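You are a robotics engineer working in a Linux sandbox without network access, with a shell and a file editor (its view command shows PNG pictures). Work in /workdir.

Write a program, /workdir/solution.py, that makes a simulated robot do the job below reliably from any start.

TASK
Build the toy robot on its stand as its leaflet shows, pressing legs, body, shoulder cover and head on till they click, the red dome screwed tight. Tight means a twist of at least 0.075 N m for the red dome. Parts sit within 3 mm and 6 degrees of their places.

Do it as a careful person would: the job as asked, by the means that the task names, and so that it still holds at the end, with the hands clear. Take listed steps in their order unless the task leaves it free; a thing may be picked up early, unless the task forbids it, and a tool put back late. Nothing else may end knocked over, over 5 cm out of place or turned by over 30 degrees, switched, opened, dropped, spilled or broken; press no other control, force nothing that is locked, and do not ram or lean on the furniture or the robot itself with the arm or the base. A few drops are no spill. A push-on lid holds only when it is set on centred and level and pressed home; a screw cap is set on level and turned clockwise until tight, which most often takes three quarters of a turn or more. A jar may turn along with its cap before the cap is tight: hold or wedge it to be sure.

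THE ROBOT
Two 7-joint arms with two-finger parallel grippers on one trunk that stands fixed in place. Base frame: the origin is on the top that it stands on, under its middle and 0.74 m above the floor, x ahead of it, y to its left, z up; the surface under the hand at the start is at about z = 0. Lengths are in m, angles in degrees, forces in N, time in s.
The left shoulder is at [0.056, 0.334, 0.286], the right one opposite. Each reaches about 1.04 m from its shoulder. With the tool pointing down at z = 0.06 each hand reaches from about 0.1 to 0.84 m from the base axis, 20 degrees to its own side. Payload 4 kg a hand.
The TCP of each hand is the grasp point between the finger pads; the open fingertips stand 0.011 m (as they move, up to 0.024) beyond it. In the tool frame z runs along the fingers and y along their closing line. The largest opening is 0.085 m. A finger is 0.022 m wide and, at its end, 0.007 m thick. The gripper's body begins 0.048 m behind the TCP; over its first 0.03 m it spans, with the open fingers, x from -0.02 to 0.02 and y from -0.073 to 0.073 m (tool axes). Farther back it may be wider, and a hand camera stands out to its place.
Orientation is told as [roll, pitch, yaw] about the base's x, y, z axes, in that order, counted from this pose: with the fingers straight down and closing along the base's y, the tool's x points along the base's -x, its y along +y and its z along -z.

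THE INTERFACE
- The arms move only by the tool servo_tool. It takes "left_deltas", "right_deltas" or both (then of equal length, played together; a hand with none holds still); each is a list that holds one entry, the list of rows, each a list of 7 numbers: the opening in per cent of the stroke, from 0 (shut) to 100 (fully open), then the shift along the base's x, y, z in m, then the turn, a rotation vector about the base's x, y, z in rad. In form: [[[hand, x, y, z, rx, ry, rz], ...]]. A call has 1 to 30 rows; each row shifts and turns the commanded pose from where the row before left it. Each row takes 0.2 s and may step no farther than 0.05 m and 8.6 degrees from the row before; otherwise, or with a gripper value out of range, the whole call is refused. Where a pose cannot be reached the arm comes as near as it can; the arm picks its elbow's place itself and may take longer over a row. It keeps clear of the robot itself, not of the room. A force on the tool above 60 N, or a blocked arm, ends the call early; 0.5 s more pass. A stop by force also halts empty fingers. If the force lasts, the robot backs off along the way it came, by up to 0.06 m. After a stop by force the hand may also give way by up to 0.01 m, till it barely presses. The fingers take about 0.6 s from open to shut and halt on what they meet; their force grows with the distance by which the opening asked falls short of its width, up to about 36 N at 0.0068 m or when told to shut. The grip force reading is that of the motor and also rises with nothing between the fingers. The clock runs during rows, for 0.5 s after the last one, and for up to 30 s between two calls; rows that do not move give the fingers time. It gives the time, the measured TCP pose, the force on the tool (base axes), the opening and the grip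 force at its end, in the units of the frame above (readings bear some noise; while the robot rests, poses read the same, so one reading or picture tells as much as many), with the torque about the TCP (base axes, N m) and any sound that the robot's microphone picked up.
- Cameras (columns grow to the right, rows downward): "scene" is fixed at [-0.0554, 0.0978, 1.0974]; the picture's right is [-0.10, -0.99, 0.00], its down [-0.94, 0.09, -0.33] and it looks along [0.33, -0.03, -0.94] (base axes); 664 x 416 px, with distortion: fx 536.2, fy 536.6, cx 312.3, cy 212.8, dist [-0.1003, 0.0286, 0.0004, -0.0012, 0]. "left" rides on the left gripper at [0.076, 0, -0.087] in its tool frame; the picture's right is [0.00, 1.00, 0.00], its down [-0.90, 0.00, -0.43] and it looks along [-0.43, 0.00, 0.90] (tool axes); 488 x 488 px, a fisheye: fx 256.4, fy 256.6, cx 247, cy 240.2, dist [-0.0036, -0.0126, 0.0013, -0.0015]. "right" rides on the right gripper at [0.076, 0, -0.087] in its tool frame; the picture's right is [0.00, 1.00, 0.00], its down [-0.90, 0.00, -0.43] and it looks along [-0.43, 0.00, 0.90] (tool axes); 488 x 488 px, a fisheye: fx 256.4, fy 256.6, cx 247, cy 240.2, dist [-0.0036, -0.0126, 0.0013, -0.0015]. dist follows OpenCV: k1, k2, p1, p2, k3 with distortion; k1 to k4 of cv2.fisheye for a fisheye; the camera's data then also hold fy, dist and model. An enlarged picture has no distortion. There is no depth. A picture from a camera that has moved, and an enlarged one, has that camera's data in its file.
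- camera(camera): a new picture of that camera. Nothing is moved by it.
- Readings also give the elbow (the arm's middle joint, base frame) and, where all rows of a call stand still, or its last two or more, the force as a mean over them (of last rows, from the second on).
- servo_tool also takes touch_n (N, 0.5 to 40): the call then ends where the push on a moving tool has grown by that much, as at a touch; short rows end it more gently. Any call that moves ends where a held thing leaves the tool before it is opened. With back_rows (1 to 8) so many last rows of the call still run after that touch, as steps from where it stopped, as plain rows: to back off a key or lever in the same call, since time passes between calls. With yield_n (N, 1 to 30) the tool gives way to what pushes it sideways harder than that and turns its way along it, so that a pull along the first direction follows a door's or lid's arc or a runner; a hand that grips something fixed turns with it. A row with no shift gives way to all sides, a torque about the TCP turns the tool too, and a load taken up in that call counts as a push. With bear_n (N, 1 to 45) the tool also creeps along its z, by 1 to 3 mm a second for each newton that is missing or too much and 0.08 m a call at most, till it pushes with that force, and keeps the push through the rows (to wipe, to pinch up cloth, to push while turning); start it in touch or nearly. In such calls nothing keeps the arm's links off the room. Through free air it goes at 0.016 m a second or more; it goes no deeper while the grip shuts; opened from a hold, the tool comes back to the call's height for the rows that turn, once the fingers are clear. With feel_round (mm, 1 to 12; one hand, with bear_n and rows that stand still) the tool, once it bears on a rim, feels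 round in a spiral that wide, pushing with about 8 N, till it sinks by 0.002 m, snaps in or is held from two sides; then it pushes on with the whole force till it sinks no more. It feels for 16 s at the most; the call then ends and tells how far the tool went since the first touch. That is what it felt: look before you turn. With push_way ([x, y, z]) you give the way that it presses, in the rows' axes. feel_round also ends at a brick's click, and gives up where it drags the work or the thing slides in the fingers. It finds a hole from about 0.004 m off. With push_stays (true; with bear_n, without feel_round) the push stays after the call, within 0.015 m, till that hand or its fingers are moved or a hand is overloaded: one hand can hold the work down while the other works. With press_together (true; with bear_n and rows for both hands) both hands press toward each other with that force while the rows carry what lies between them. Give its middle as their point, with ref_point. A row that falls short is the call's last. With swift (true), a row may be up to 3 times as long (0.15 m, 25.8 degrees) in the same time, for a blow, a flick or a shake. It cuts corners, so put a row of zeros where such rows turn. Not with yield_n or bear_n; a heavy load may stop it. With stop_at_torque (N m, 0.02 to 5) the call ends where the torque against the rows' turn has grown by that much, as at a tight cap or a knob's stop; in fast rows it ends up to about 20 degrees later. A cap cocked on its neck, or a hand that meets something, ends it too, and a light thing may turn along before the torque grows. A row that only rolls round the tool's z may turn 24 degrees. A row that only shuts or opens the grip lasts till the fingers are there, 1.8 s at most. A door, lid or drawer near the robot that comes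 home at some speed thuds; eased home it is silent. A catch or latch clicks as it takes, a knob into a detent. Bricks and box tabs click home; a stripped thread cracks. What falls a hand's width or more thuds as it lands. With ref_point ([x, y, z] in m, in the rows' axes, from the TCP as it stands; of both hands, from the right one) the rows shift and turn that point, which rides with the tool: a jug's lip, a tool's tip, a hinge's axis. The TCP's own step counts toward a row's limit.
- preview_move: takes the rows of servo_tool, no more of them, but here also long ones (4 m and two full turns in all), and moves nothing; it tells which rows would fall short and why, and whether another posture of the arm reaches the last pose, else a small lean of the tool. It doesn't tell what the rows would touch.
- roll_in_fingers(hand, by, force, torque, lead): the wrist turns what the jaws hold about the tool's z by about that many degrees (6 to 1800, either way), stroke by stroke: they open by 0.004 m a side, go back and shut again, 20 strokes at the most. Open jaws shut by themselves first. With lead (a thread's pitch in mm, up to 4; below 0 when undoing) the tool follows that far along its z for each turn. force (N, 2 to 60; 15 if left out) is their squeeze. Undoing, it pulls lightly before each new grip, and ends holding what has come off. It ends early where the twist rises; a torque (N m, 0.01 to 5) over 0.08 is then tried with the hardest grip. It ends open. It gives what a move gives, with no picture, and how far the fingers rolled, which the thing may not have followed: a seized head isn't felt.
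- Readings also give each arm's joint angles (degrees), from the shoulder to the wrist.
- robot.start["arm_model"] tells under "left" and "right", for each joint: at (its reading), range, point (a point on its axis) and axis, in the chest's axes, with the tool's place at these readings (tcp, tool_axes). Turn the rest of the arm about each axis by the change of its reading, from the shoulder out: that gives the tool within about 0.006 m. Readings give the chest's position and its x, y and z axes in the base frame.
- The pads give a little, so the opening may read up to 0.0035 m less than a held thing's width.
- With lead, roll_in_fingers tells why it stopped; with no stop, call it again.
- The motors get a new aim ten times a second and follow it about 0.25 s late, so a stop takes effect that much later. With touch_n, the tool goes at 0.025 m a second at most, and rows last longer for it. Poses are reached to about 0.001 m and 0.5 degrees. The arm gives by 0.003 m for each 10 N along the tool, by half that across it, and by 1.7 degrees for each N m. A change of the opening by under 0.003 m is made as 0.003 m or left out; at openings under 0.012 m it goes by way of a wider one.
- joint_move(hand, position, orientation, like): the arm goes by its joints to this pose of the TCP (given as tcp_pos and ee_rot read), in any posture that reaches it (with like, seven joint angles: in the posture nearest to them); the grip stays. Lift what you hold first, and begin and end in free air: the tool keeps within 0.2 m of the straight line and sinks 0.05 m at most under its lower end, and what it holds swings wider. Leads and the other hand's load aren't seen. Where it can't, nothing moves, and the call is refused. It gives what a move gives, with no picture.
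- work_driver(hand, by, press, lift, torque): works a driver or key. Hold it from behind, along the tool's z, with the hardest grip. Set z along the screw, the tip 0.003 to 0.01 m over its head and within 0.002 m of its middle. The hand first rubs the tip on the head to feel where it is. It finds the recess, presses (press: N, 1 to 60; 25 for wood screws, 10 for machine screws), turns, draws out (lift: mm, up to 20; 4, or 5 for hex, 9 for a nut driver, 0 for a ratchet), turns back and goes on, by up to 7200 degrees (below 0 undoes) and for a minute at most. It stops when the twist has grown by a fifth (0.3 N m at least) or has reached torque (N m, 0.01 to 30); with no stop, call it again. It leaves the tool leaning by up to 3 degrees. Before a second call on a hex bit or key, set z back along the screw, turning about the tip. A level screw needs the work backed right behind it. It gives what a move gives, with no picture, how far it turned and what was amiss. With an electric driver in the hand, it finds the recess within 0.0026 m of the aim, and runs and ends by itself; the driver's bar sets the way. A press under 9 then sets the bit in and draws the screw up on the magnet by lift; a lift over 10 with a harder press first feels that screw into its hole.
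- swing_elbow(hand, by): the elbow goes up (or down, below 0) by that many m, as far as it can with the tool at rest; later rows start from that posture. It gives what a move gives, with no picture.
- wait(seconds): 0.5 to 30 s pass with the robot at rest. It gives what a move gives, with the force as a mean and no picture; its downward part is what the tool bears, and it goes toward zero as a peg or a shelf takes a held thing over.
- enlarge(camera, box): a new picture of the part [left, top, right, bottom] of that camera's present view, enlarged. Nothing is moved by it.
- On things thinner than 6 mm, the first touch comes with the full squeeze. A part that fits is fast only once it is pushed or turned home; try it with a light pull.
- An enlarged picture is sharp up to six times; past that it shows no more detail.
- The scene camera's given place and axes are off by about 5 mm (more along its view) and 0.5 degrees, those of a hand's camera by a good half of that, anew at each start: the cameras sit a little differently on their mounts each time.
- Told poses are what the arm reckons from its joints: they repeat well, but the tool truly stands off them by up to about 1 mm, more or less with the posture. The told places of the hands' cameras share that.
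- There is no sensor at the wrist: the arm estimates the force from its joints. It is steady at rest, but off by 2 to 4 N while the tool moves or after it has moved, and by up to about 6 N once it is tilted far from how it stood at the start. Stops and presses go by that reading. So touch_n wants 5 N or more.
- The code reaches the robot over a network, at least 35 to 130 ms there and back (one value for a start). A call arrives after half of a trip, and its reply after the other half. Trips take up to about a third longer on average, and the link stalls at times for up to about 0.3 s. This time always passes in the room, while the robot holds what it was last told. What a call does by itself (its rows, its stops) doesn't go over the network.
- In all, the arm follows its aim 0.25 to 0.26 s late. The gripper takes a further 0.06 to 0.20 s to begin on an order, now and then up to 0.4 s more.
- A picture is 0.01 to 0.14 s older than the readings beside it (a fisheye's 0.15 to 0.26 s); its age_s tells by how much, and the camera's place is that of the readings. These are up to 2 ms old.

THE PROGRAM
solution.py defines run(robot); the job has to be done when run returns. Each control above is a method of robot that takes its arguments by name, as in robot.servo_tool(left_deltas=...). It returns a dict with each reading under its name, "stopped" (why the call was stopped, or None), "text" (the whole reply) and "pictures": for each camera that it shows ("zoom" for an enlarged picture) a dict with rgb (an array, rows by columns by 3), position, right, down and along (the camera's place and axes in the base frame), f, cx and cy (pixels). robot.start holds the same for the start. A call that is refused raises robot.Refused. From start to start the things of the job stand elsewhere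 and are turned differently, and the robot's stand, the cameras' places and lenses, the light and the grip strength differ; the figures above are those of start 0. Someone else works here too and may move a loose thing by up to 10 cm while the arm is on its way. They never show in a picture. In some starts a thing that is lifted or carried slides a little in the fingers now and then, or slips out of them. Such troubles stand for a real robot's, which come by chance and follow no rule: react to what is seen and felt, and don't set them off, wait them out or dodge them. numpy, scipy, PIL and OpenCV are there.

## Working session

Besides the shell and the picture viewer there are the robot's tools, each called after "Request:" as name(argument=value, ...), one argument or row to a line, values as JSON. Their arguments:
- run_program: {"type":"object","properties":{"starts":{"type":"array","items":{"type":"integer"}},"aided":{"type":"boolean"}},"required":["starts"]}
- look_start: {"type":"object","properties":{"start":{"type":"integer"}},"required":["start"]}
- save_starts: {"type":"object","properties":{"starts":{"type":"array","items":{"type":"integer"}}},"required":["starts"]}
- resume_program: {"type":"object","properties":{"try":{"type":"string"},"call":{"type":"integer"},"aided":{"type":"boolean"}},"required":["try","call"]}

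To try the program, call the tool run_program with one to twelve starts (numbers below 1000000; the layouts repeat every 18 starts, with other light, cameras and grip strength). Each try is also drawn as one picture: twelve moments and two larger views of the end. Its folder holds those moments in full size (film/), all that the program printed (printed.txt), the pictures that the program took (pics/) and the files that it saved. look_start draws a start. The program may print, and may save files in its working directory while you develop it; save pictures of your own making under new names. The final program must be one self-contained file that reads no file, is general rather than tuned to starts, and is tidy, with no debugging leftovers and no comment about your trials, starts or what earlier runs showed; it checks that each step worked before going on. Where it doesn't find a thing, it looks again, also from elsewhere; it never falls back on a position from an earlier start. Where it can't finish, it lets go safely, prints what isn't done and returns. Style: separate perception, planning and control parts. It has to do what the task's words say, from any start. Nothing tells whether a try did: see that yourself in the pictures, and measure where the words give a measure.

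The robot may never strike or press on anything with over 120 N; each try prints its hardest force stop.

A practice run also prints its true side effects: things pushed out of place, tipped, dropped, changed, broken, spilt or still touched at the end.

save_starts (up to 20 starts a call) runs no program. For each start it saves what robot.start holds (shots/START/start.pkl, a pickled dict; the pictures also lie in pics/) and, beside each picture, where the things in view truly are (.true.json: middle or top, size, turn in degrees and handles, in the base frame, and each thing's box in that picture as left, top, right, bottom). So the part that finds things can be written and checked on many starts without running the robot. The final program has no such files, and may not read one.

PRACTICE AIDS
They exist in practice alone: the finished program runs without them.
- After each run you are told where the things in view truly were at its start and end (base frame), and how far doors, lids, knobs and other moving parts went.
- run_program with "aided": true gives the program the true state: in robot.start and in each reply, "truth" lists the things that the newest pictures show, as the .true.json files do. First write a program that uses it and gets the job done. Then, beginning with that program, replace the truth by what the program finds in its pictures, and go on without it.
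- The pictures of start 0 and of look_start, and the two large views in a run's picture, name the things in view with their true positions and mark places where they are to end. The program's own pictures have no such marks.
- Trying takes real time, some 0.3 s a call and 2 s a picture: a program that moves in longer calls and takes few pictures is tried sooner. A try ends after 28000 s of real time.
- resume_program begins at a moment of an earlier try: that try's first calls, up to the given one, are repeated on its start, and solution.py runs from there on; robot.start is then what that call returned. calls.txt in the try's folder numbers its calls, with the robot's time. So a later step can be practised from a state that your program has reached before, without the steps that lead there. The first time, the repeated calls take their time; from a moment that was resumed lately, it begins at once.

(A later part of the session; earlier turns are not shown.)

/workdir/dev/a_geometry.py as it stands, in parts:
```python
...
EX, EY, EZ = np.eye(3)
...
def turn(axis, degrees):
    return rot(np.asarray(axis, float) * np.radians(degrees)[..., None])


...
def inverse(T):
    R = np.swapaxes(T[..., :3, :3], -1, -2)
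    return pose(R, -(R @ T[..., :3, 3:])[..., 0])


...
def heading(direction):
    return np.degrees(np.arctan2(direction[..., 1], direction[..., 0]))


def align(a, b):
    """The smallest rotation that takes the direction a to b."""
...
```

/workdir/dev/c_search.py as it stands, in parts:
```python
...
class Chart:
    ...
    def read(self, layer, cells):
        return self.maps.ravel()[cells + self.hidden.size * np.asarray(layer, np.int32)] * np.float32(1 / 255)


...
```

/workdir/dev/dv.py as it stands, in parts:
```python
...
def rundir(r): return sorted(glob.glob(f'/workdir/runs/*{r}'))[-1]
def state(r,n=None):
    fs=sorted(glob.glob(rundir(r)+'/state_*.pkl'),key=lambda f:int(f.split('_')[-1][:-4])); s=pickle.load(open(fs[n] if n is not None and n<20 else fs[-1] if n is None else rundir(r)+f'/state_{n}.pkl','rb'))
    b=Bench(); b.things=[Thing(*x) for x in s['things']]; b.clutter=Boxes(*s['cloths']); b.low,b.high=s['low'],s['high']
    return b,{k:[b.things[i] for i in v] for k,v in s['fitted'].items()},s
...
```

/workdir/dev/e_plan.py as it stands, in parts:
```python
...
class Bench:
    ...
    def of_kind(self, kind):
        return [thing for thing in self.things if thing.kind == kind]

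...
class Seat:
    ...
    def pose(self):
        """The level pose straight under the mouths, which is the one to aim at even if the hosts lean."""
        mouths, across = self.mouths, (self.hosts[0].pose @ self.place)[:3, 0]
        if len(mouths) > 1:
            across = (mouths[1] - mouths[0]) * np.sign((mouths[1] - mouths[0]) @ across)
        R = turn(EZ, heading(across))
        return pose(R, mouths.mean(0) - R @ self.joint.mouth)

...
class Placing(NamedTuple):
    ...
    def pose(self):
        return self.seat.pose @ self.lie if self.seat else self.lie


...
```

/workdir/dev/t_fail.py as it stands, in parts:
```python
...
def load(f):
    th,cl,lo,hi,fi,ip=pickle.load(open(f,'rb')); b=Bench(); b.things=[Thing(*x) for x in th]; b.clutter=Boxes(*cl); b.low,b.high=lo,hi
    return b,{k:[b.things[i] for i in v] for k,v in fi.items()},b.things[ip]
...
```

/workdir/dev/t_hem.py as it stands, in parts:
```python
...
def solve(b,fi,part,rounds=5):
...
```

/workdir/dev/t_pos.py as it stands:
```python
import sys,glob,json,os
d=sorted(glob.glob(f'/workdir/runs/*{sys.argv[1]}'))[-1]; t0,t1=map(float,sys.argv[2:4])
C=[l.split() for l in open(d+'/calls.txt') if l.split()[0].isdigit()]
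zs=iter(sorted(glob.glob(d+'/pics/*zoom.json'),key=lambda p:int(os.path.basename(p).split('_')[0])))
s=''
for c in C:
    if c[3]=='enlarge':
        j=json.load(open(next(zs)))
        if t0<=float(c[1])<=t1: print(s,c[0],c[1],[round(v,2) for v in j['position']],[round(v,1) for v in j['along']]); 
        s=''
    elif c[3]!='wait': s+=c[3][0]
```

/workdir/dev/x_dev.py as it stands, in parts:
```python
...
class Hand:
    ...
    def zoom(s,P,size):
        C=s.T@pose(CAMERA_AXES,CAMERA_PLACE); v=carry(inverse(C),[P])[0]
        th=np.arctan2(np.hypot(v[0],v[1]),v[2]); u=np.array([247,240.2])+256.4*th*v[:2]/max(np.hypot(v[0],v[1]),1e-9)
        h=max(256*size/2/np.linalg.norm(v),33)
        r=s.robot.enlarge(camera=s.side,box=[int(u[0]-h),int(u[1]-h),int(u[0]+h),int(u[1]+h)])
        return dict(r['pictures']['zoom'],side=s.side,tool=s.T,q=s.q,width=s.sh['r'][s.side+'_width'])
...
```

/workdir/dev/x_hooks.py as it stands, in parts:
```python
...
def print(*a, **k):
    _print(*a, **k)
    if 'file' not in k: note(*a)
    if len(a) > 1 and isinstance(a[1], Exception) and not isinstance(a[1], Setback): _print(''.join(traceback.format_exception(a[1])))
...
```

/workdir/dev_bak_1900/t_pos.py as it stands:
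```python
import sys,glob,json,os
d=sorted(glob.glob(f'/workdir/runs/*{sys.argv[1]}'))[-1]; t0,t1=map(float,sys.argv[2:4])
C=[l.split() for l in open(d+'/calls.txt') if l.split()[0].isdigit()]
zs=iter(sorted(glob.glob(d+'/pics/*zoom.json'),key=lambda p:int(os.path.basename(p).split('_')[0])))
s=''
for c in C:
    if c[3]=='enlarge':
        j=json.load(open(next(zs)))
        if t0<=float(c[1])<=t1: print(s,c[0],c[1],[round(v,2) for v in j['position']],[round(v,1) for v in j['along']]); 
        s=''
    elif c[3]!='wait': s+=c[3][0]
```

Request:
run_program(
  starts=[273,274,275,276,277,278,279,280,281],
)

```text
start 273: the program ran to its end; ended at 2664 s after 1672 calls; force stops 0; side effects: none; picture: runs/054_start273/film.png
truly, at the start (base frame, m): robot stand middle [0.231, 0.546, 0.009], turned -19.0 degrees; robot foot middle [0.246, 0.667, 0.021], turned 4.0 degrees; robot foot middle [0.195, 0.811, 0.018], turned -66.0 degrees; robot hip block middle [0.406, 0.668, 0.023], turned 75.0 degrees; green battery middle [0.464, 0.838, 0.025], turned -10.0 degrees; green battery middle [0.187, 0.741, 0.025], turned -101.0 degrees; robot chest panel middle [0.166, 0.887, 0.009], turned 28.0 degrees; robot arm middle [0.343, 0.258, 0.02], turned 99.0 degrees; robot arm middle [0.435, 0.434, 0.017], turned -126.0 degrees; robot collar middle [0.465, 0.178, 0.005], turned -98.0 degrees; robot antenna middle [0.41, 0.375, 0.037], turned -90.0 degrees; robot antenna middle [0.375, 0.305, 0.037], turned -90.0 degrees; robot leg middle [0.301, 0.797, 0.02], turned 23.0 degrees; robot leg middle [0.368, 0.753, 0.02], turned 53.0 degrees; robot body middle [0.459, 0.932, 0.033], turned 41.0 degrees; robot shoulder cover middle [0.246,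 0.413, 0.03], turned -136.0 degrees
truly, at the end (base frame, m): robot stand middle [0.231, 0.546, 0.009], turned -19.0 degrees; robot foot middle [0.254, 0.538, 0.024], turned -19.0 degrees; robot foot middle [0.207, 0.555, 0.024], turned -19.0 degrees; robot hip block middle [0.234, 0.554, 0.09], turned -19.0 degrees; green battery middle [0.219, 0.567, 0.145], turned -178.0 degrees; green battery middle [0.252, 0.555, 0.145], turned -46.0 degrees; robot chest panel middle [0.223, 0.521, 0.129], turned -19.0 degrees; robot arm middle [0.285, 0.536, 0.117], turned -17.0 degrees; robot arm middle [0.182, 0.571, 0.117], turned 163.0 degrees; robot collar middle [0.233, 0.554, 0.181], turned 176.0 degrees; robot antenna middle [0.253, 0.547, 0.24], turned 166.0 degrees; robot antenna middle [0.213, 0.561, 0.24], turned 106.0 degrees; robot leg middle [0.21, 0.563, 0.056], turned 70.0 degrees; robot leg middle [0.257, 0.546, 0.056], turned -19.0 degrees; robot body middle [0.233, 0.551, 0.129], turned -19.0 degrees; robot shoulder cover middle [0.234, 0.554, 0.177], turned -19.0 degrees

start 274: the program ran to its end; ended at 2871 s after 1880 calls; force stops 0; side effects: none; picture: runs/054_start274/film.png
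truly, at the start (base frame, m): robot stand middle [0.253, 0.053, 0.009], turned -107.0 degrees; robot foot middle [0.265, 0.192, 0.021], turned -135.0 degrees; robot foot middle [0.19, 0.258, 0.017], turned 44.0 degrees; robot hip block middle [0.417, 0.152, 0.021], turned -143.0 degrees; green battery middle [0.457, 0.307, 0.025], turned -47.0 degrees; green battery middle [0.31, 0.262, 0.034], turned -1.0 degrees; robot chest panel middle [0.168, 0.458, 0.009], turned 112.0 degrees; robot arm middle [0.204, -0.191, 0.017], turned -46.0 degrees; robot arm middle [0.44, -0.3, 0.017], turned -75.0 degrees; robot collar middle [0.435, -0.207, 0.014], turned 146.0 degrees; robot antenna middle [0.41, -0.125, 0.037], turned -90.0 degrees; robot antenna middle [0.375, -0.195, 0.037], turned -90.0 degrees; robot leg middle [0.407, 0.221, 0.02], turned 117.0 degrees; robot leg middle [0.288, 0.316, 0.02], turned -169.0 degrees; robot body middle [0.371, 0.318, 0.037], turned -9.0 degrees; robot shoulder cover middle [0.153, -0.109, 0.021], turned -66.0 degrees
truly, at the end (base frame, m): robot stand middle [0.253, 0.053, 0.009], turned -107.0 degrees; robot foot middle [0.246, 0.03, 0.024], turned -107.0 degrees; robot foot middle [0.261, 0.078, 0.024], turned -107.0 degrees; robot hip block middle [0.261, 0.051, 0.09], turned 73.0 degrees; green battery middle [0.263, 0.032, 0.145], turned 8.0 degrees; green battery middle [0.273, 0.066, 0.145], turned -140.0 degrees; robot chest panel middle [0.227, 0.061, 0.129], turned -107.0 degrees; robot arm middle [0.276, 0.103, 0.117], turned 73.0 degrees; robot arm middle [0.246, -0.001, 0.117], turned -104.0 degrees; robot collar middle [0.261, 0.052, 0.181], turned 87.0 degrees; robot antenna middle [0.267, 0.071, 0.24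], turned -60.0 degrees; robot antenna middle [0.255, 0.03, 0.24], turned 131.0 degrees; robot leg middle [0.254, 0.027, 0.056], turned -18.0 degrees; robot leg middle [0.269, 0.075, 0.056], turned -17.0 degrees; robot body middle [0.258, 0.052, 0.129], turned -107.0 degrees; robot shoulder cover middle [0.261, 0.051, 0.177], turned -107.0 degrees
Setback: the hip slipped out of the fingers
Setback: the arm slipped out of the fingers
Setback: the arm does not go in
Setback: the collar slipped out of the fingers

start 275: the program ran to its end; ended at 2689 s after 1709 calls; force stops 0; side effects: none; picture: runs/054_start275/film.png
truly, at the start (base frame, m): robot stand middle [0.221, 0.546, 0.009], turned 50.0 degrees; robot foot middle [0.142, 0.704, 0.012], turned -9.0 degrees; robot foot middle [0.216, 0.769, 0.021], turned 141.0 degrees; robot hip block middle [0.41, 0.657, 0.022], turned -120.0 degrees; green battery middle [0.275, 0.793, 0.034], turned 154.0 degrees; green battery middle [0.356, 0.694, 0.034], turned 100.0 degrees; robot chest panel middle [0.185, 0.847, 0.009], turned 6.0 degrees; robot arm middle [0.413, 0.197, 0.02], turned -59.0 degrees; robot arm middle [0.401, 0.482, 0.016], turned -20.0 degrees; robot collar middle [0.384, 0.444, 0.011], turned 166.0 degrees; robot antenna middle [0.41, 0.375, 0.037], turned -90.0 degrees; robot antenna middle [0.375, 0.305, 0.037], turned -90.0 degrees; robot leg middle [0.32, 0.667, 0.02], turned -107.0 degrees; robot leg middle [0.406, 0.948, 0.014], turned 48.0 degrees; robot body middle [0.446, 0.847, 0.033], turned 153.0 degrees; robot shoulder cover middle [0.296, 0.396, 0.03], turned -2.0 degrees
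truly, at the end (base frame, m): robot stand middle [0.221, 0.546, 0.009], turned 50.0 degrees; robot foot middle [0.205, 0.527, 0.024], turned 50.0 degrees; robot foot middle [0.238, 0.565, 0.024], turned 50.0 degrees; robot hip block middle [0.216, 0.551, 0.09], turned -130.0 degrees; green battery middle [0.222, 0.569, 0.145], turned 140.0 degrees; green battery middle [0.199, 0.542, 0.145], turned -6.0 degrees; robot chest panel middle [0.242, 0.529, 0.129], turned 50.0 degrees; robot arm middle [0.181, 0.509, 0.117], turned -129.0 degrees; robot arm middle [0.25, 0.593, 0.117], turned 51.0 degrees; robot collar middle [0.216, 0.552, 0.181], turned -55.0 degrees; robot antenna middle [0.23, 0.567, 0.24], turned 3.0 degrees; robot antenna middle [0.201, 0.535, 0.24], turned -73.0 degrees; robot leg middle [0.231, 0.57, 0.056], turned 139.0 degrees; robot leg middle [0.199, 0.532, 0.056], turned 140.0 degrees; robot body middle [0.218, 0.549, 0.129], turned 50.0 degrees; robot shoulder cover middle [0.216, 0.551, 0.177], turned 50.0 degrees
Setback: the leg has shifted far in the fingers
Setback: the body slid in the fingers
Setback: the body slid in the fingers

start 276: the program ran to its end; ended at 2595 s after 1634 calls; force stops 0; side effects: none; picture: runs/054_start276/film.png
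truly, at the start (base frame, m): robot stand middle [0.213, 0.104, 0.009], turned 158.0 degrees; robot foot middle [0.151, 0.232, 0.021], turned 32.0 degrees; robot foot middle [0.187, 0.304, 0.021], turned -89.0 degrees; robot hip block middle [0.348, 0.31, 0.023], turned -17.0 degrees; green battery middle [0.254, 0.368, 0.034], turned -40.0 degrees; green battery middle [0.252, 0.236, 0.034], turned 145.0 degrees; robot chest panel middle [0.21, 0.457, 0.019], turned 82.0 degrees; robot arm middle [0.26, -0.262, 0.018], turned -127.0 degrees; robot arm middle [0.373, -0.145, 0.018], turned -48.0 degrees; robot collar middle [0.148, -0.125, 0.01], turned 166.0 degrees; robot antenna middle [0.36, -0.075, 0.037], turned -90.0 degrees; robot antenna middle [0.325, -0.145, 0.037], turned -90.0 degrees; robot leg middle [0.34, 0.238, 0.02], turned 139.0 degrees; robot leg middle [0.213, 0.349, 0.02], turned -51.0 degrees; robot body middle [0.356, 0.421, 0.037], turned -32.0 degrees; robot shoulder cover middle [0.178, -0.041, 0.03], turned -67.0 degrees
truly, at the end (base frame, m): robot stand middle [0.213, 0.104, 0.009], turned 158.0 degrees; robot foot middle [0.237, 0.095, 0.024], turned 158.0 degrees; robot foot middle [0.19, 0.114, 0.024], turned 158.0 degrees; robot hip block middle [0.21, 0.097, 0.09], turned -21.0 degrees; green battery middle [0.224, 0.084, 0.145], turned 110.0 degrees; green battery middle [0.192, 0.096, 0.145], turned 58.0 degrees; robot chest panel middle [0.222, 0.129, 0.129], turned 159.0 degrees; robot arm middle [0.16, 0.116, 0.117], turned 159.0 degrees; robot arm middle [0.261, 0.077, 0.117], turned -21.0 degrees; robot antenna middle [0.19, 0.104, 0.24], turned -22.0 degrees; robot antenna middle [0.229, 0.089, 0.24], turned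 5.0 degrees; robot leg middle [0.187, 0.107, 0.056], turned -22.0 degrees; robot leg middle [0.234, 0.087, 0.056], turned -111.0 degrees; robot body middle [0.211, 0.1, 0.129], turned 159.0 degrees; robot shoulder cover middle [0.21, 0.097, 0.177], turned 159.0 degrees; robot head middle [0.21, 0.097, 0.21], turned 158.0 degrees

start 277: the program ran to its end; ended at 2924 s after 1893 calls; force stops 0; side effects: none; picture: runs/054_start277/film.png
truly, at the start (base frame, m): robot stand middle [0.235, 0.5, 0.009], turned -90.0 degrees; robot foot middle [0.2, 0.645, 0.021], turned -90.0 degrees; robot foot middle [0.2, 0.705, 0.021], turned -90.0 degrees; robot hip block middle [0.365, 0.651, 0.023], turned -6.0 degrees; green battery middle [0.203, 0.769, 0.034], turned -162.0 degrees; green battery middle [0.32, 0.781, 0.034], turned -23.0 degrees; robot chest panel middle [0.126, 0.774, 0.009], turned -40.0 degrees; robot arm middle [0.308, 0.308, 0.023], turned -6.0 degrees; robot arm middle [0.374, 0.251, 0.02], turned -167.0 degrees; robot collar middle [0.331, 0.391, 0.012], turned 13.0 degrees; robot antenna middle [0.36, 0.325, 0.037], turned -90.0 degrees; robot antenna middle [0.325, 0.255, 0.037], turned -90.0 degrees; robot leg middle [0.293, 0.6, 0.021], turned 71.0 degrees; robot leg middle [0.362, 0.727, 0.02], turned -36.0 degrees; robot body middle [0.359, 0.878, 0.035], turned -21.0 degrees; robot shoulder cover middle [0.184, 0.364, 0.03], turned 29.0 degrees
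truly, at the end (base frame, m): robot stand middle [0.235, 0.5, 0.009], turned -90.0 degrees; robot foot middle [0.235, 0.525, 0.024], turned -90.0 degrees; robot foot middle [0.235, 0.475, 0.024], turned -90.0 degrees; robot hip block middle [0.244, 0.501, 0.09], turned -90.0 degrees; green battery middle [0.251, 0.484, 0.145], turned 160.0 degrees; green battery middle [0.251, 0.518, 0.145], turned 116.0 degrees; robot chest panel middle [0.209, 0.501, 0.129], turned -90.0 degrees; robot arm middle [0.244, 0.447, 0.117], turned -90.0 degrees; robot arm middle [0.244, 0.555, 0.117], turned 90.0 degrees; robot collar middle [0.244, 0.501, 0.181], turned 135.0 degrees; robot antenna middle [0.244, 0.479, 0.24], turned -104.0 degrees; robot antenna middle [0.245, 0.522, 0.24], turned -31.0 degrees; robot leg middle [0.243, 0.475, 0.056], turned -179.0 degrees; robot leg middle [0.243, 0.525, 0.056], turned 90.0 degrees; robot body middle [0.241, 0.501, 0.129], turned -90.0 degrees; robot shoulder cover middle [0.244, 0.501, 0.177], turned -91.0 degrees
Setback: the foot slipped out of the fingers
Setback: the foot slid in the fingers
Setback: the foot slipped out of the fingers

start 278: the program ran to its end; ended at 2897 s after 1790 calls; force stops 0; side effects: none; picture: runs/054_start278/film.png
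truly, at the start (base frame, m): robot stand middle [0.286, 0.49, 0.009], turned 11.0 degrees; robot foot middle [0.065, 0.651, 0.012], turned -44.0 degrees; robot foot middle [0.163, 0.711, 0.021], turned -46.0 degrees; robot hip block middle [0.395, 0.648, 0.022], turned 45.0 degrees; green battery middle [0.402, 0.812, 0.025], turned -29.0 degrees; green battery middle [0.36, 0.72, 0.034], turned -161.0 degrees; robot chest panel middle [0.119, 0.841, 0.009], turned -84.0 degrees; robot arm middle [0.321, 0.185, 0.02], turned 148.0 degrees; robot arm middle [0.264, 0.222, 0.02], turned -82.0 degrees; robot collar middle [0.389, 0.258, 0.014], turned -137.0 degrees; robot antenna middle [0.36, 0.326, 0.037], turned -89.0 degrees; robot antenna middle [0.327, 0.255, 0.037], turned -89.0 degrees; robot leg middle [0.31, 0.603, 0.014], turned -90.0 degrees; robot leg middle [0.263, 0.735, 0.02], turned 40.0 degrees; robot body middle [0.331, 0.846, 0.037], turned 120.0 degrees; robot shoulder cover middle [0.139, 0.501, 0.021], turned -110.0 degrees
truly, at the end (base frame, m): robot stand middle [0.287, 0.49, 0.009], turned 11.0 degrees; robot foot middle [0.262, 0.485, 0.024], turned 11.0 degrees; robot foot middle [0.311, 0.495, 0.024], turned 12.0 degrees; robot hip block middle [0.286, 0.499, 0.09], turned -168.0 degrees; green battery middle [0.267, 0.501, 0.145], turned -23.0 degrees; green battery middle [0.301, 0.509, 0.145], turned 13.0 degrees; robot chest panel middle [0.292, 0.465, 0.129], turned 12.0 degrees; robot arm middle [0.233, 0.487, 0.117], turned -168.0 degrees; robot arm middle [0.338, 0.51, 0.117], turned 12.0 degrees; robot collar middle [0.285, 0.499, 0.181], turned 179.0 degrees; robot antenna middle [0.265, 0.495, 0.24], turned 32.0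 degrees; robot antenna middle [0.307, 0.503, 0.24], turned -36.0 degrees; robot leg middle [0.31, 0.503, 0.056], turned 11.0 degrees; robot leg middle [0.26, 0.493, 0.056], turned 101.0 degrees; robot body middle [0.286, 0.496, 0.129], turned 12.0 degrees; robot shoulder cover middle [0.286, 0.499, 0.177], turned 12.0 degrees
Setback: the left arm was stopped on its way

start 279: the program ran to its end; ended at 2594 s after 1724 calls; force stops 0; side effects: none; picture: runs/054_start279/film.png
truly, at the start (base frame, m): robot stand middle [0.271, 0.066, 0.009], turned -84.0 degrees; robot foot middle [0.187, 0.196, 0.017], turned -97.0 degrees; robot foot middle [0.25, 0.255, 0.021], turned -90.0 degrees; robot hip block middle [0.455, 0.192, 0.021], turned 146.0 degrees; green battery middle [0.194, 0.246, 0.025], turned 18.0 degrees; green battery middle [0.385, 0.149, 0.025], turned 179.0 degrees; robot chest panel middle [0.222, 0.328, 0.018], turned -168.0 degrees; robot arm middle [0.364, -0.27, 0.02], turned 169.0 degrees; robot arm middle [0.298, -0.271, 0.02], turned 146.0 degrees; robot collar middle [0.201, -0.234, 0.011], turned -178.0 degrees; robot antenna middle [0.41, -0.125, 0.037], turned -90.0 degrees; robot antenna middle [0.375, -0.195, 0.037], turned -90.0 degrees; robot leg middle [0.433, 0.343, 0.02], turned 26.0 degrees; robot leg middle [0.457, 0.279, 0.011], turned -113.0 degrees; robot body middle [0.367, 0.435, 0.034], turned -27.0 degrees; robot shoulder cover middle [0.236, -0.102, 0.03], turned -8.0 degrees
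truly, at the end (base frame, m): robot stand middle [0.271, 0.066, 0.009], turned -84.0 degrees; robot foot middle [0.268, 0.091, 0.024], turned -84.0 degrees; robot foot middle [0.273, 0.041, 0.024], turned -84.0 degrees; robot hip block middle [0.278, 0.067, 0.09], turned 96.0 degrees; green battery middle [0.288, 0.051, 0.145], turned -155.0 degrees; green battery middle [0.283, 0.085, 0.145], turned 48.0 degrees; robot chest panel middle [0.244, 0.063, 0.129], turned -84.0 degrees; robot arm middle [0.272, 0.121, 0.117], turned 97.0 degrees; robot arm middle [0.285, 0.013, 0.117], turned -81.0 degrees; robot collar middle [0.279, 0.067, 0.181], turned 112.0 degrees; robot antenna middle [0.28, 0.046, 0.24], turned 65.0 degrees; robot antenna middle [0.276, 0.088, 0.24], turned 94.0 degrees; robot leg middle [0.281, 0.042, 0.056], turned 6.0 degrees; robot leg middle [0.276, 0.092, 0.056], turned 6.0 degrees; robot body middle [0.275, 0.067, 0.129], turned -84.0 degrees; robot shoulder cover middle [0.278, 0.067, 0.177], turned -84.0 degrees
Setback: the cover slid in the fingers

start 280: the program ran to its end; ended at 2419 s after 1572 calls; force stops 0; side effects: none; picture: runs/054_start280/film.png
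truly, at the start (base frame, m): robot stand middle [0.292, 0.04, 0.009], turned -96.0 degrees; robot foot middle [0.201, 0.149, 0.017], turned 79.0 degrees; robot foot middle [0.214, 0.259, 0.021], turned 118.0 degrees; robot hip block middle [0.363, 0.237, 0.023], turned -101.0 degrees; green battery middle [0.319, 0.316, 0.034], turned 67.0 degrees; green battery middle [0.47, 0.389, 0.007], turned 86.0 degrees; robot chest panel middle [0.172, 0.364, 0.009], turned 128.0 degrees; robot arm middle [0.295, -0.194, 0.02], turned 43.0 degrees; robot arm middle [0.382, -0.321, 0.018], turned 25.0 degrees; robot collar middle [0.449, -0.216, 0.012], turned -20.0 degrees; robot antenna middle [0.414, -0.127, 0.037], turned -90.0 degrees; robot antenna middle [0.379, -0.197, 0.037], turned -90.0 degrees; robot leg middle [0.31, 0.215, 0.02], turned -5.0 degrees; robot leg middle [0.448, 0.232, 0.011], turned 18.0 degrees; robot body middle [0.393, 0.345, 0.044], turned -93.0 degrees; robot shoulder cover middle [0.165, -0.085, 0.021], turned 129.0 degrees
truly, at the end (base frame, m): robot stand middle [0.292, 0.04, 0.009], turned -96.0 degrees; robot foot middle [0.295, 0.065, 0.024], turned -96.0 degrees; robot foot middle [0.29, 0.015, 0.024], turned -96.0 degrees; robot hip block middle [0.301, 0.039, 0.09], turned -95.0 degrees; green battery middle [0.309, 0.056, 0.145], turned 165.0 degrees; green battery middle [0.045, 0.038, 0.007], turned 16.0 degrees; robot chest panel middle [0.172, 0.364, 0.009], turned 128.0 degrees; robot arm middle [0.295, -0.194, 0.02], turned 43.0 degrees; robot arm middle [0.382, -0.321, 0.018], turned 25.0 degrees; robot collar middle [0.449, -0.216, 0.012], turned -20.0 degrees; robot antenna middle [0.414, -0.127, 0.037], turned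 -90.0 degrees; robot antenna middle [0.379, -0.197, 0.037], turned -90.0 degrees; robot leg middle [0.298, 0.015, 0.056], turned -6.0 degrees; robot leg middle [0.303, 0.064, 0.056], turned -5.0 degrees; robot body middle [0.298, 0.04, 0.129], turned -95.0 degrees; robot shoulder cover middle [0.165, -0.085, 0.021], turned 129.0 degrees
Setback: the battery slipped out of the fingers
Setback: no battery was found that can be gripped
Setback: no battery was found that can be gripped
Setback: no battery was found that can be gripped
Setback: no battery was found that can be gripped
Given up: the battery could not be fitted
Not done: battery, panel, cover, arm, collar, head, dome, antenna

start 281: the program ran to its end; ended at 2700 s after 1734 calls; force stops 0; side effects: none; picture: runs/054_start281/film.png
truly, at the start (base frame, m): robot stand middle [0.329, 0.543, 0.009], turned 12.0 degrees; robot foot middle [0.259, 0.655, 0.019], turned -126.0 degrees; robot foot middle [0.189, 0.759, 0.017], turned 73.0 degrees; robot hip block middle [0.458, 0.677, 0.02], turned 176.0 degrees; green battery middle [0.302, 0.758, 0.034], turned -94.0 degrees; green battery middle [0.477, 0.796, 0.007], turned -90.0 degrees; robot chest panel middle [0.161, 0.88, 0.009], turned 116.0 degrees; robot arm middle [0.342, 0.175, 0.017], turned -9.0 degrees; robot arm middle [0.387, 0.461, 0.011], turned -88.0 degrees; robot collar middle [0.214, 0.307, 0.014], turned 67.0 degrees; robot antenna middle [0.41, 0.375, 0.037], turned -90.0 degrees; robot antenna middle [0.375, 0.305, 0.037], turned -90.0 degrees; robot leg middle [0.345, 0.643, 0.011], turned -84.0 degrees; robot leg middle [0.267, 0.816, 0.02], turned 20.0 degrees; robot body middle [0.429,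 0.934, 0.033], turned 40.0 degrees; robot shoulder cover middle [0.25, 0.385, 0.03], turned -90.0 degrees
truly, at the end (base frame, m): robot stand middle [0.329, 0.543, 0.009], turned 12.0 degrees; robot foot middle [0.304, 0.539, 0.024], turned 11.0 degrees; robot foot middle [0.353, 0.548, 0.024], turned 11.0 degrees; robot hip block middle [0.328, 0.551, 0.09], turned 12.0 degrees; green battery middle [0.309, 0.553, 0.145], turned 154.0 degrees; green battery middle [0.344, 0.561, 0.145], turned 98.0 degrees; robot chest panel middle [0.335, 0.517, 0.129], turned 12.0 degrees; robot arm middle [0.381, 0.562, 0.117], turned 15.0 degrees; robot arm middle [0.274, 0.539, 0.117], turned -166.0 degrees; robot collar middle [0.328, 0.55, 0.181], turned 149.0 degrees; robot antenna middle [0.308, 0.546, 0.24], turned 151.0 degrees; robot antenna middle [0.349, 0.555, 0.24], turned -120.0 degrees; robot leg middle [0.303, 0.546, 0.056], turned -170.0 degrees; robot leg middle [0.352, 0.556, 0.056], turned 101.0 degrees; robot body middle [0.328, 0.548, 0.129], turned 12.0 degrees; robot shoulder cover middle [0.328, 0.551, 0.177], turned 11.0 degrees
```

```bash
cd /workdir/dev; cat ends.py; python3 ends.py 054
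```

```text
"""ends.py RUNPREFIX : montage of the last zoom picture and the last film frame of each try"""
import sys,glob,cv2,numpy as np,re,os
ims=[]
for d in sorted(glob.glob(f'/workdir/runs/{sys.argv[1]}_*')):
    f=cv2.imread(sorted(glob.glob(d+'/film/*.png'))[-1])
    zs=sorted(glob.glob(d+'/pics/*zoom.png'),key=lambda p:int(os.path.basename(p).split('_')[0]))
    z=cv2.imread(zs[-1]); h=300
    im=np.hstack([cv2.resize(f,(int(f.shape[1]*h/f.shape[0]),h),interpolation=cv2.INTER_AREA)[:,90:390],cv2.resize(z,(h,h),interpolation=cv2.INTER_AREA)])
    cv2.putText(im,d.split('start')[-1],(4,20),0,0.7,(0,255,255),2); ims.append(im)
while len(ims)%3: ims.append(0*ims[0])
cv2.imwrite('/workdir/pics/m.png',np.vstack([np.hstack(ims[k:k+3]) for k in range(0,len(ims),3)]))
print(f.shape,len(zs),zs[-1])
(400, 640, 3) 439 /workdir/runs/054_start281/pics/1799_zoom.png
```

View /workdir/pics/m.png

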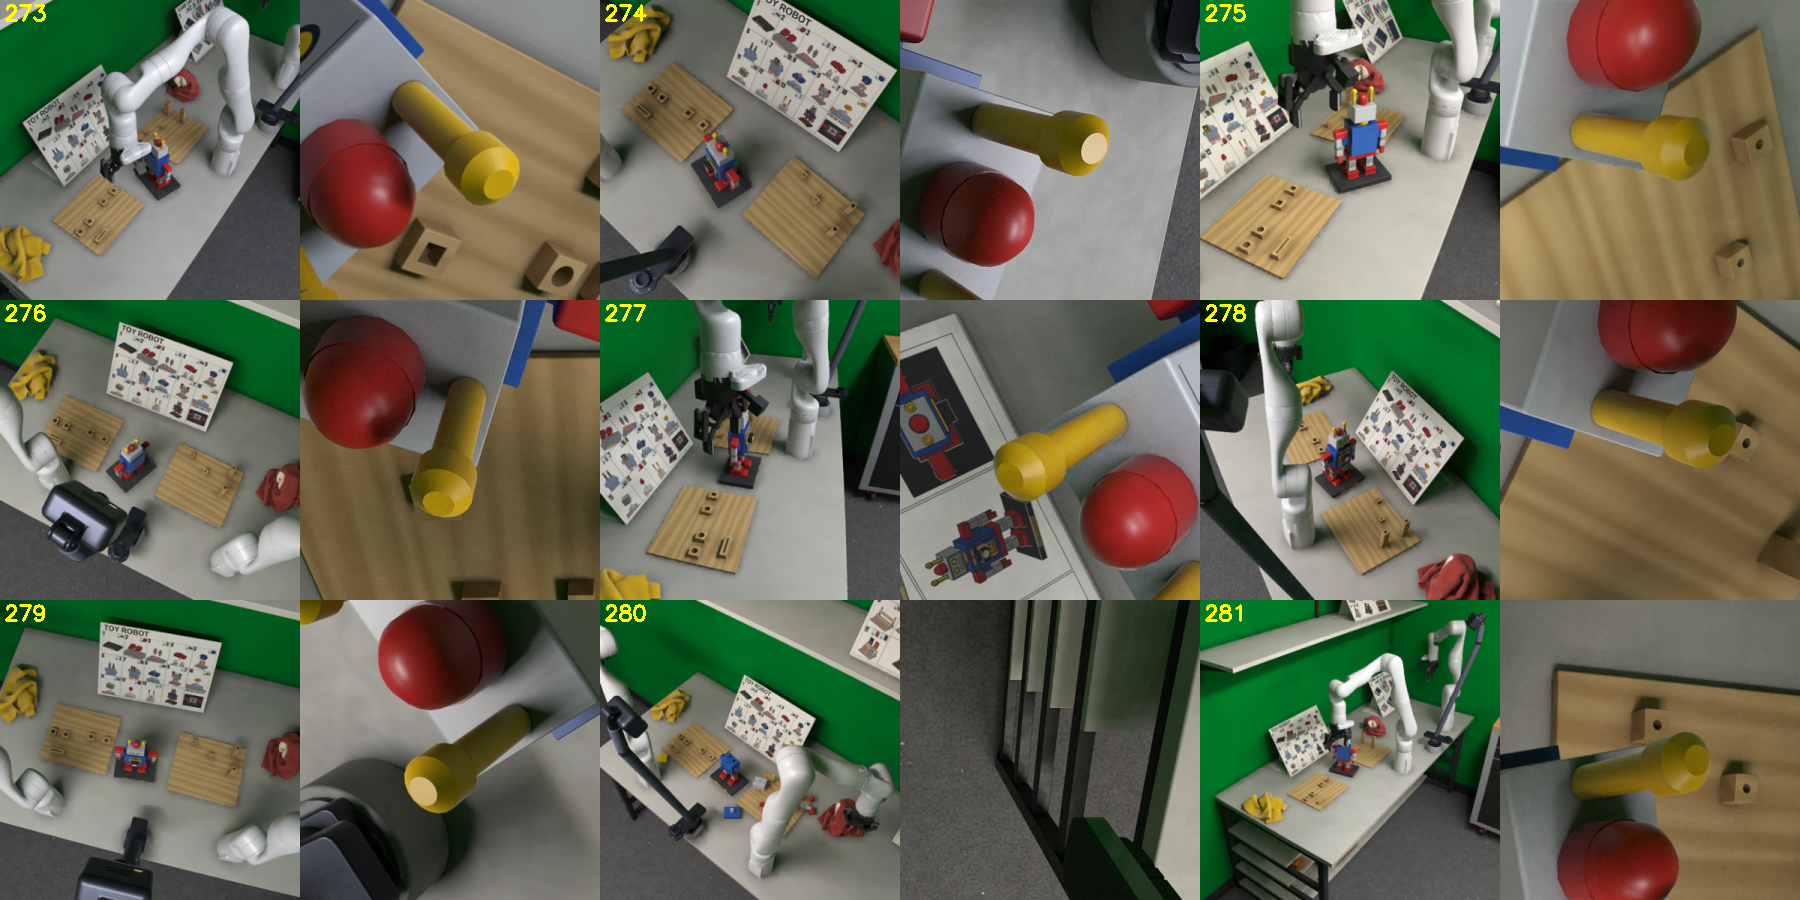

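View /workdir/runs/054_start280/film.png

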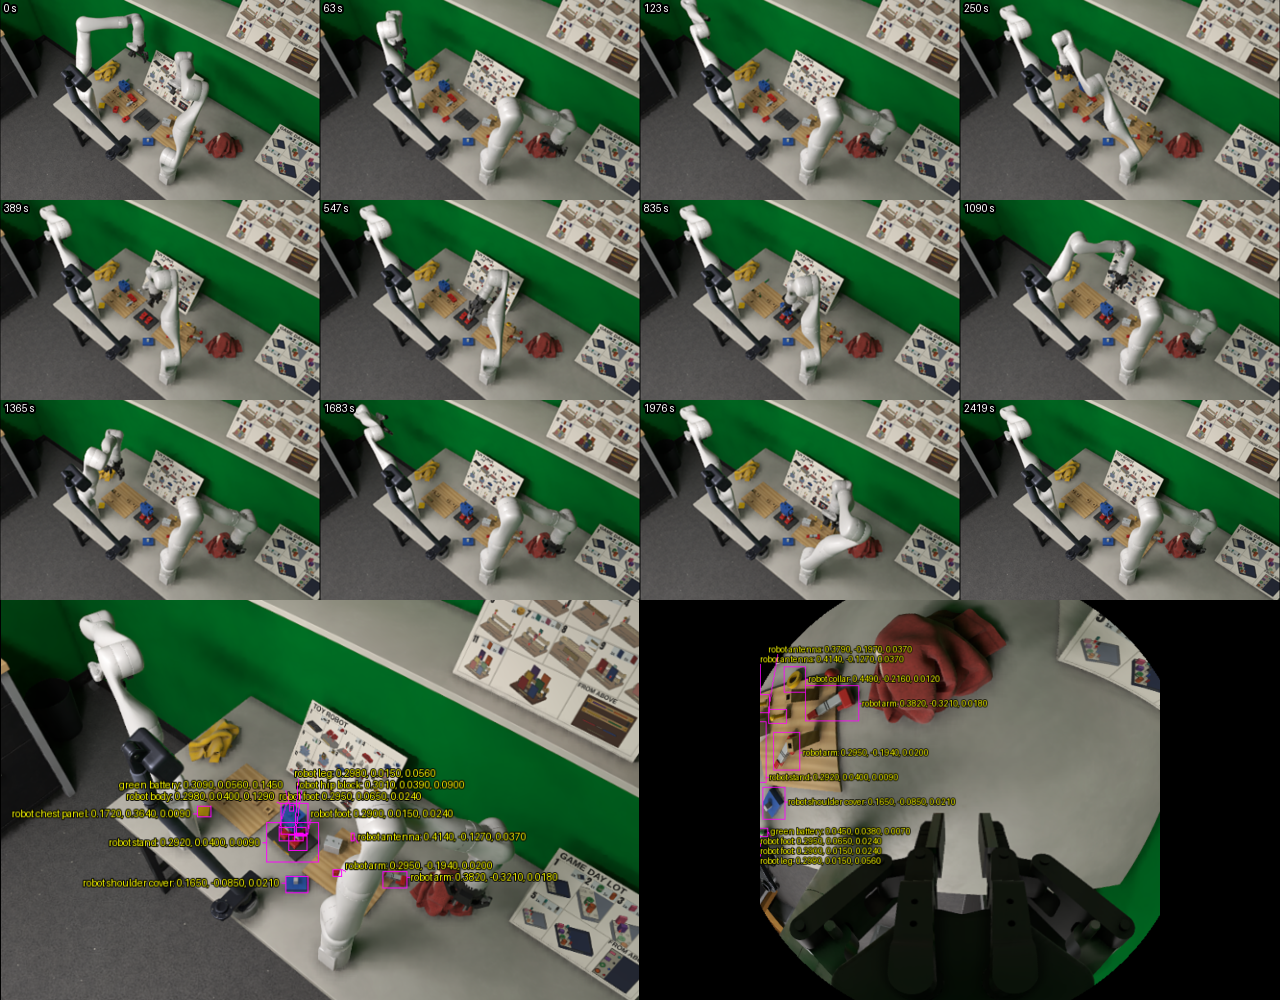

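```bash
cd /workdir/dev; python3 t_pos.py 054_start280 1080 1800 | grep -v "^ " | grep -v ", 0.36\]" | head -40; cat t_mast.py | head -40; cat ../runs/052_start0/printed.txt | head -40
```

```text
sjj 705 1093.4 [0.45, 0.13, 0.14] [-0.3, -0.4, -0.8]
jj 709 1109.5 [0.33, -0.04, 0.18] [0.4, 0.3, -0.8]
sjjj 793 1254.0 [0.21, 0.08, 0.24] [-0.4, -0.2, -0.9]
sjj 798 1264.8 [0.12, 0.15, 0.19] [-0.1, -0.3, -0.9]
jj 802 1274.8 [0.18, -0.12, 0.2] [-0.6, 0.4, -0.7]
sjj 889 1402.5 [0.63, 0.66, 0.19] [-0.4, -0.2, -0.9]
jjj 894 1409.9 [0.46, 0.7, 0.17] [0.6, -0.5, -0.7]
sj 913 1450.5 [0.45, 0.6, 0.16] [0.4, -0.2, -0.9]
j 916 1458.4 [0.62, 0.58, 0.18] [-0.4, -0.2, -0.9]
sj 1004 1572.6 [0.44, 0.8, 0.15] [0.5, -0.2, -0.9]
j 1007 1576.9 [0.57, 0.8, 0.18] [-0.2, -0.4, -0.9]
sjjjj 1111 1706.4 [0.13, 0.14, 0.19] [-0.1, -0.3, -0.9]
jjj 1116 1727.2 [0.06, -0.09, 0.19] [0.3, 0.2, -0.9]
sj 1135 1768.7 [0.62, 0.53, 0.16] [-0.2, 0.5, -0.8]
jj 1139 1778.3 [0.48, 0.68, 0.16] [0.2, -0.4, -0.9]
import pickle,cv2,numpy as np,glob,json
ims=[]
for k in (0,3):
    p=pickle.load(open(f'/workdir/shots/{k}/start.pkl','rb'))['pictures']['scene']
    R=np.array([p['right'],p['down'],p['along']]); K=np.array([[p['f'],0,p['cx']],[0,p.get('fy',p['f']),p['cy']],[0,0,1]]); S=6
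    def pr(P): return cv2.projectPoints((np.array(P,float)-p['position'])@R.T,np.zeros(3),np.zeros(3),K,np.array(p['dist'],float))[0][:,0]
    im=cv2.resize(np.ascontiguousarray(p['rgb'][...,::-1]),None,fx=S,fy=S,interpolation=cv2.INTER_CUBIC); im=np.uint8(255*(im/255)**0.6)
    def poly(P,c): cv2.polylines(im,[np.int32((pr(P)+.5)*S)],True,c,1)
    poly([(.09,.065,.14),(.09,-.065,.14),(-.08,-.065,.14),(-.08,.065,.14)],(0,0,255))
    poly([(.08,.03,.11),(.08,-.03,.11),(-.08,-.03,.11),(-.08,.03,.11)],(0,255,255))
    a=np.linspace(0,6.28,40); poly(np.c_[.05*np.cos(a),.05*np.sin(a),0*a],(0,255,0))
    c=np.int32(pr([(0.02,0,0.05)])[0]*S); im=np.pad(im,((0,900),(0,0),(0,0))); ims.append(im[c[1]-350:c[1]+250,c[0]-380:c[0]+380])
d='/workdir/runs/051_start269'; C=[l.split() for l in open(d+'/calls.txt') if l.split()[0].isdigit()]; E=[int(c[0]) for c in C if c[3]=='enlarge']
zs=sorted(glob.glob(d+'/pics/*zoom.png'),key=lambda p:int(p.split('/')[-1].split('_')[0]))
best=[]
for f in zs:
    j=json.load(open(f[:-3]+'json')); R=np.array([j['right'],j['down'],j['along']]); v=R@(np.array([0.04,0,0.08])-j['position'])
    if v[2]>0:
        u=v[:2]/v[2]*j['f']+[j['cx'],j['cy']]; h=cv2.imread(f).shape[0]
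        if 0.15*h<u.min() and u.max()<0.85*h: best.append((f,j))
print(len(best),[np.round(j['position'],2).tolist() for f,j in best])
row=[]
for f,j in [best[0],best[1],best[3]]:
    im=cv2.imread(f); s=506/im.shape[0]; im=np.uint8(255*(cv2.resize(im,(506,506))/255)**0.6); R=np.array([j['right'],j['down'],j['along']])
    def pr(P): v=(np.array(P,float)-j['position'])@R.T; return np.int32((v[:,:2]/v[:,2:]*j['f']+[j['cx'],j['cy']])*s)
    a=np.linspace(0,6.28,40)
    for P,c in (([(.09,.065,.14),(.09,-.065,.14),(-.08,-.065,.14),(-.08,.065,.14)],(0,0,255)),([(.08,.03,.11),(.08,-.03,.11),(-.08,-.03,.11),(-.08,.03,.11)],(0,255,255)),(np.c_[.05*np.cos(a),.05*np.sin(a),0*a],(0,255,0))): cv2.polylines(im,[pr(P)],True,c,1)
    row.append(im)
top=np.hstack(ims); bot=np.zeros((506,top.shape[1],3),np.uint8)
if row: r=np.hstack(row); bot[:,:r.shape[1]]=r
cv2.imwrite('/workdir/pics/m.png',np.vstack([top,bot]))
0 x (0.17, 0.0, 0.03) right hand would fall short: row 9, 10, 11, 12, 13 (row 9: the arm would meet the robot's body; short by 0.008 m and 0.0 degrees; no clear posture reaches the last pose from here; it does with the tool turned by [-30.0, 0.0, 0.0] degrees about the base axes)
0 y (0.05, -0.17, 0.03) right hand would fall short: row 2, 3, 4, 5, 6, 7, 8, 9, 11, 12, 13 (row 2: joint 4 at its end (1 is at the shoulder); short by 0.119 m and 0.0 degrees; no clear posture reaches the last pose from here)
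0 y2 (0.11, -0.12, 0.03) right hand would fall short: row 2 (row 2: joint 4 at its end (1 is at the shoulder); short by 0.031 m and 0.0 degrees; another posture of the arm reaches the last pose)
90 x (0.17, 0.0, 0.03) right hand would fall short: row 9, 10, 11, 12, 13 (row 9: the arm would meet the robot's body; short by 0.011 m and 0.0 degrees; no clear posture reaches the last pose from here)
90 y (0.05, -0.17, 0.03) right hand would fall short: row 2, 3, 4, 5, 6, 7, 8, 9, 13 (row 2: joint 4, 7 at its end (1 is at the shoulder); short by 0.129 m and 0.0 degrees; no clear posture reaches the last pose from here)
90 y2 (0.11, -0.12, 0.03) right hand would fall short: row 2, 12 (row 2: joint 4 at its end (1 is at the shoulder); short by 0.031 m and 0.0 degrees; another posture of the arm reaches the last pose)
Traceback (most recent call last):
  File "solution.py", line 9, in run
    raise SystemError('probe only')
SystemError: probe only
```

```bash
cd /workdir/dev; python3 - <<'EOF'
import glob,os,cv2,numpy as np,json
d='/workdir/runs/054_start280'
C=[l.split() for l in open(d+'/calls.txt') if l.split()[0].isdigit()]; E=[int(c[0]) for c in C if c[3]=='enlarge']
zs=sorted(glob.glob(d+'/pics/*zoom.png'),key=lambda p:int(os.path.basename(p).split('_')[0])); ims=[]
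for n,f in zip(E,zs):
    j=json.load(open(f[:-3]+'json')); R=np.array([j['right'],j['down'],j['along']]); v=R@(np.array([0.045,0.038,0.007])-j['position'])
    if n>700 and v[2]>0:
        u=v[:2]/v[2]*j['f']+[j['cx'],j['cy']]; im=cv2.imread(f); h=im.shape[0]
        if 0.05*h<u.min() and u.max()<0.95*h:
            im=np.uint8(255*(im/255)**0.7); cv2.circle(im,tuple(map(int,u)),3,(0,0,255),-1); im=cv2.resize(im,(350,350)); cv2.putText(im,f'{n} {np.round(j["position"],2)}',(3,14),0,0.5,(0,255,255),1); ims.append(im)
print(len(ims)); ims=ims[:15]
while len(ims)%5: ims.append(0*ims[0])
cv2.imwrite('/workdir/pics/m.png',np.vstack([np.hstack(ims[k:k+5]) for k in range(0,len(ims),5)]))
EOF
cat > t_280.py <<'EOF'
exec(open('/workdir/dev/t_hem.py').read().split("if __na"+"me__=='__main__':\n    if sys")[0])
def make(middle,deg,stand=(0.292,0.04),yaw=-96.0):
    for n in sorted(int(f.split('_')[-1][:-4]) for f in glob.glob(rundir('048_start252')+'/state_*.pkl')):
        b,fi,s=state('048_start252',n)
        if len(fi['battery'])==1: break
    st=fi['stand'][0]; M=pose(turn(EZ,yaw),np.r_[stand,0])@inverse(pose(turn(EZ,heading(st.pose[:3,0])),st.middle*(1-EZ)))
    for v in fi.values():
        for t in v: t.pose=M@t.pose
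    part=[t for t in b.of_kind('battery') if t not in fi['battery']][0]; a=np.radians(deg); R=align(EZ,np.array([np.cos(a),np.sin(a),0])); part.pose=pose(R,np.array(middle)-R@part.shape.middle)
    return b,fi,part
if __name__=='__main__':
  for deg in map(float,sys.argv[1:]):
    b,fi,part=make((0.045,0.038,0.007),deg); print(deg,solve(b,fi,part),part.middle*1000,flush=True)
EOF
(python3 t_280.py 16 > /tmp/a.txt 2>&1 &  python3 t_280.py -50 > /tmp/b.txt 2>&1; wait); cat /tmp/a.txt /tmp/b.txt
```

```text
12
16.0 FAIL (30 slides) 36s [45. 38.  7.]
-50.0 FAIL (27 slides) 31s [45. 38.  7.]
```

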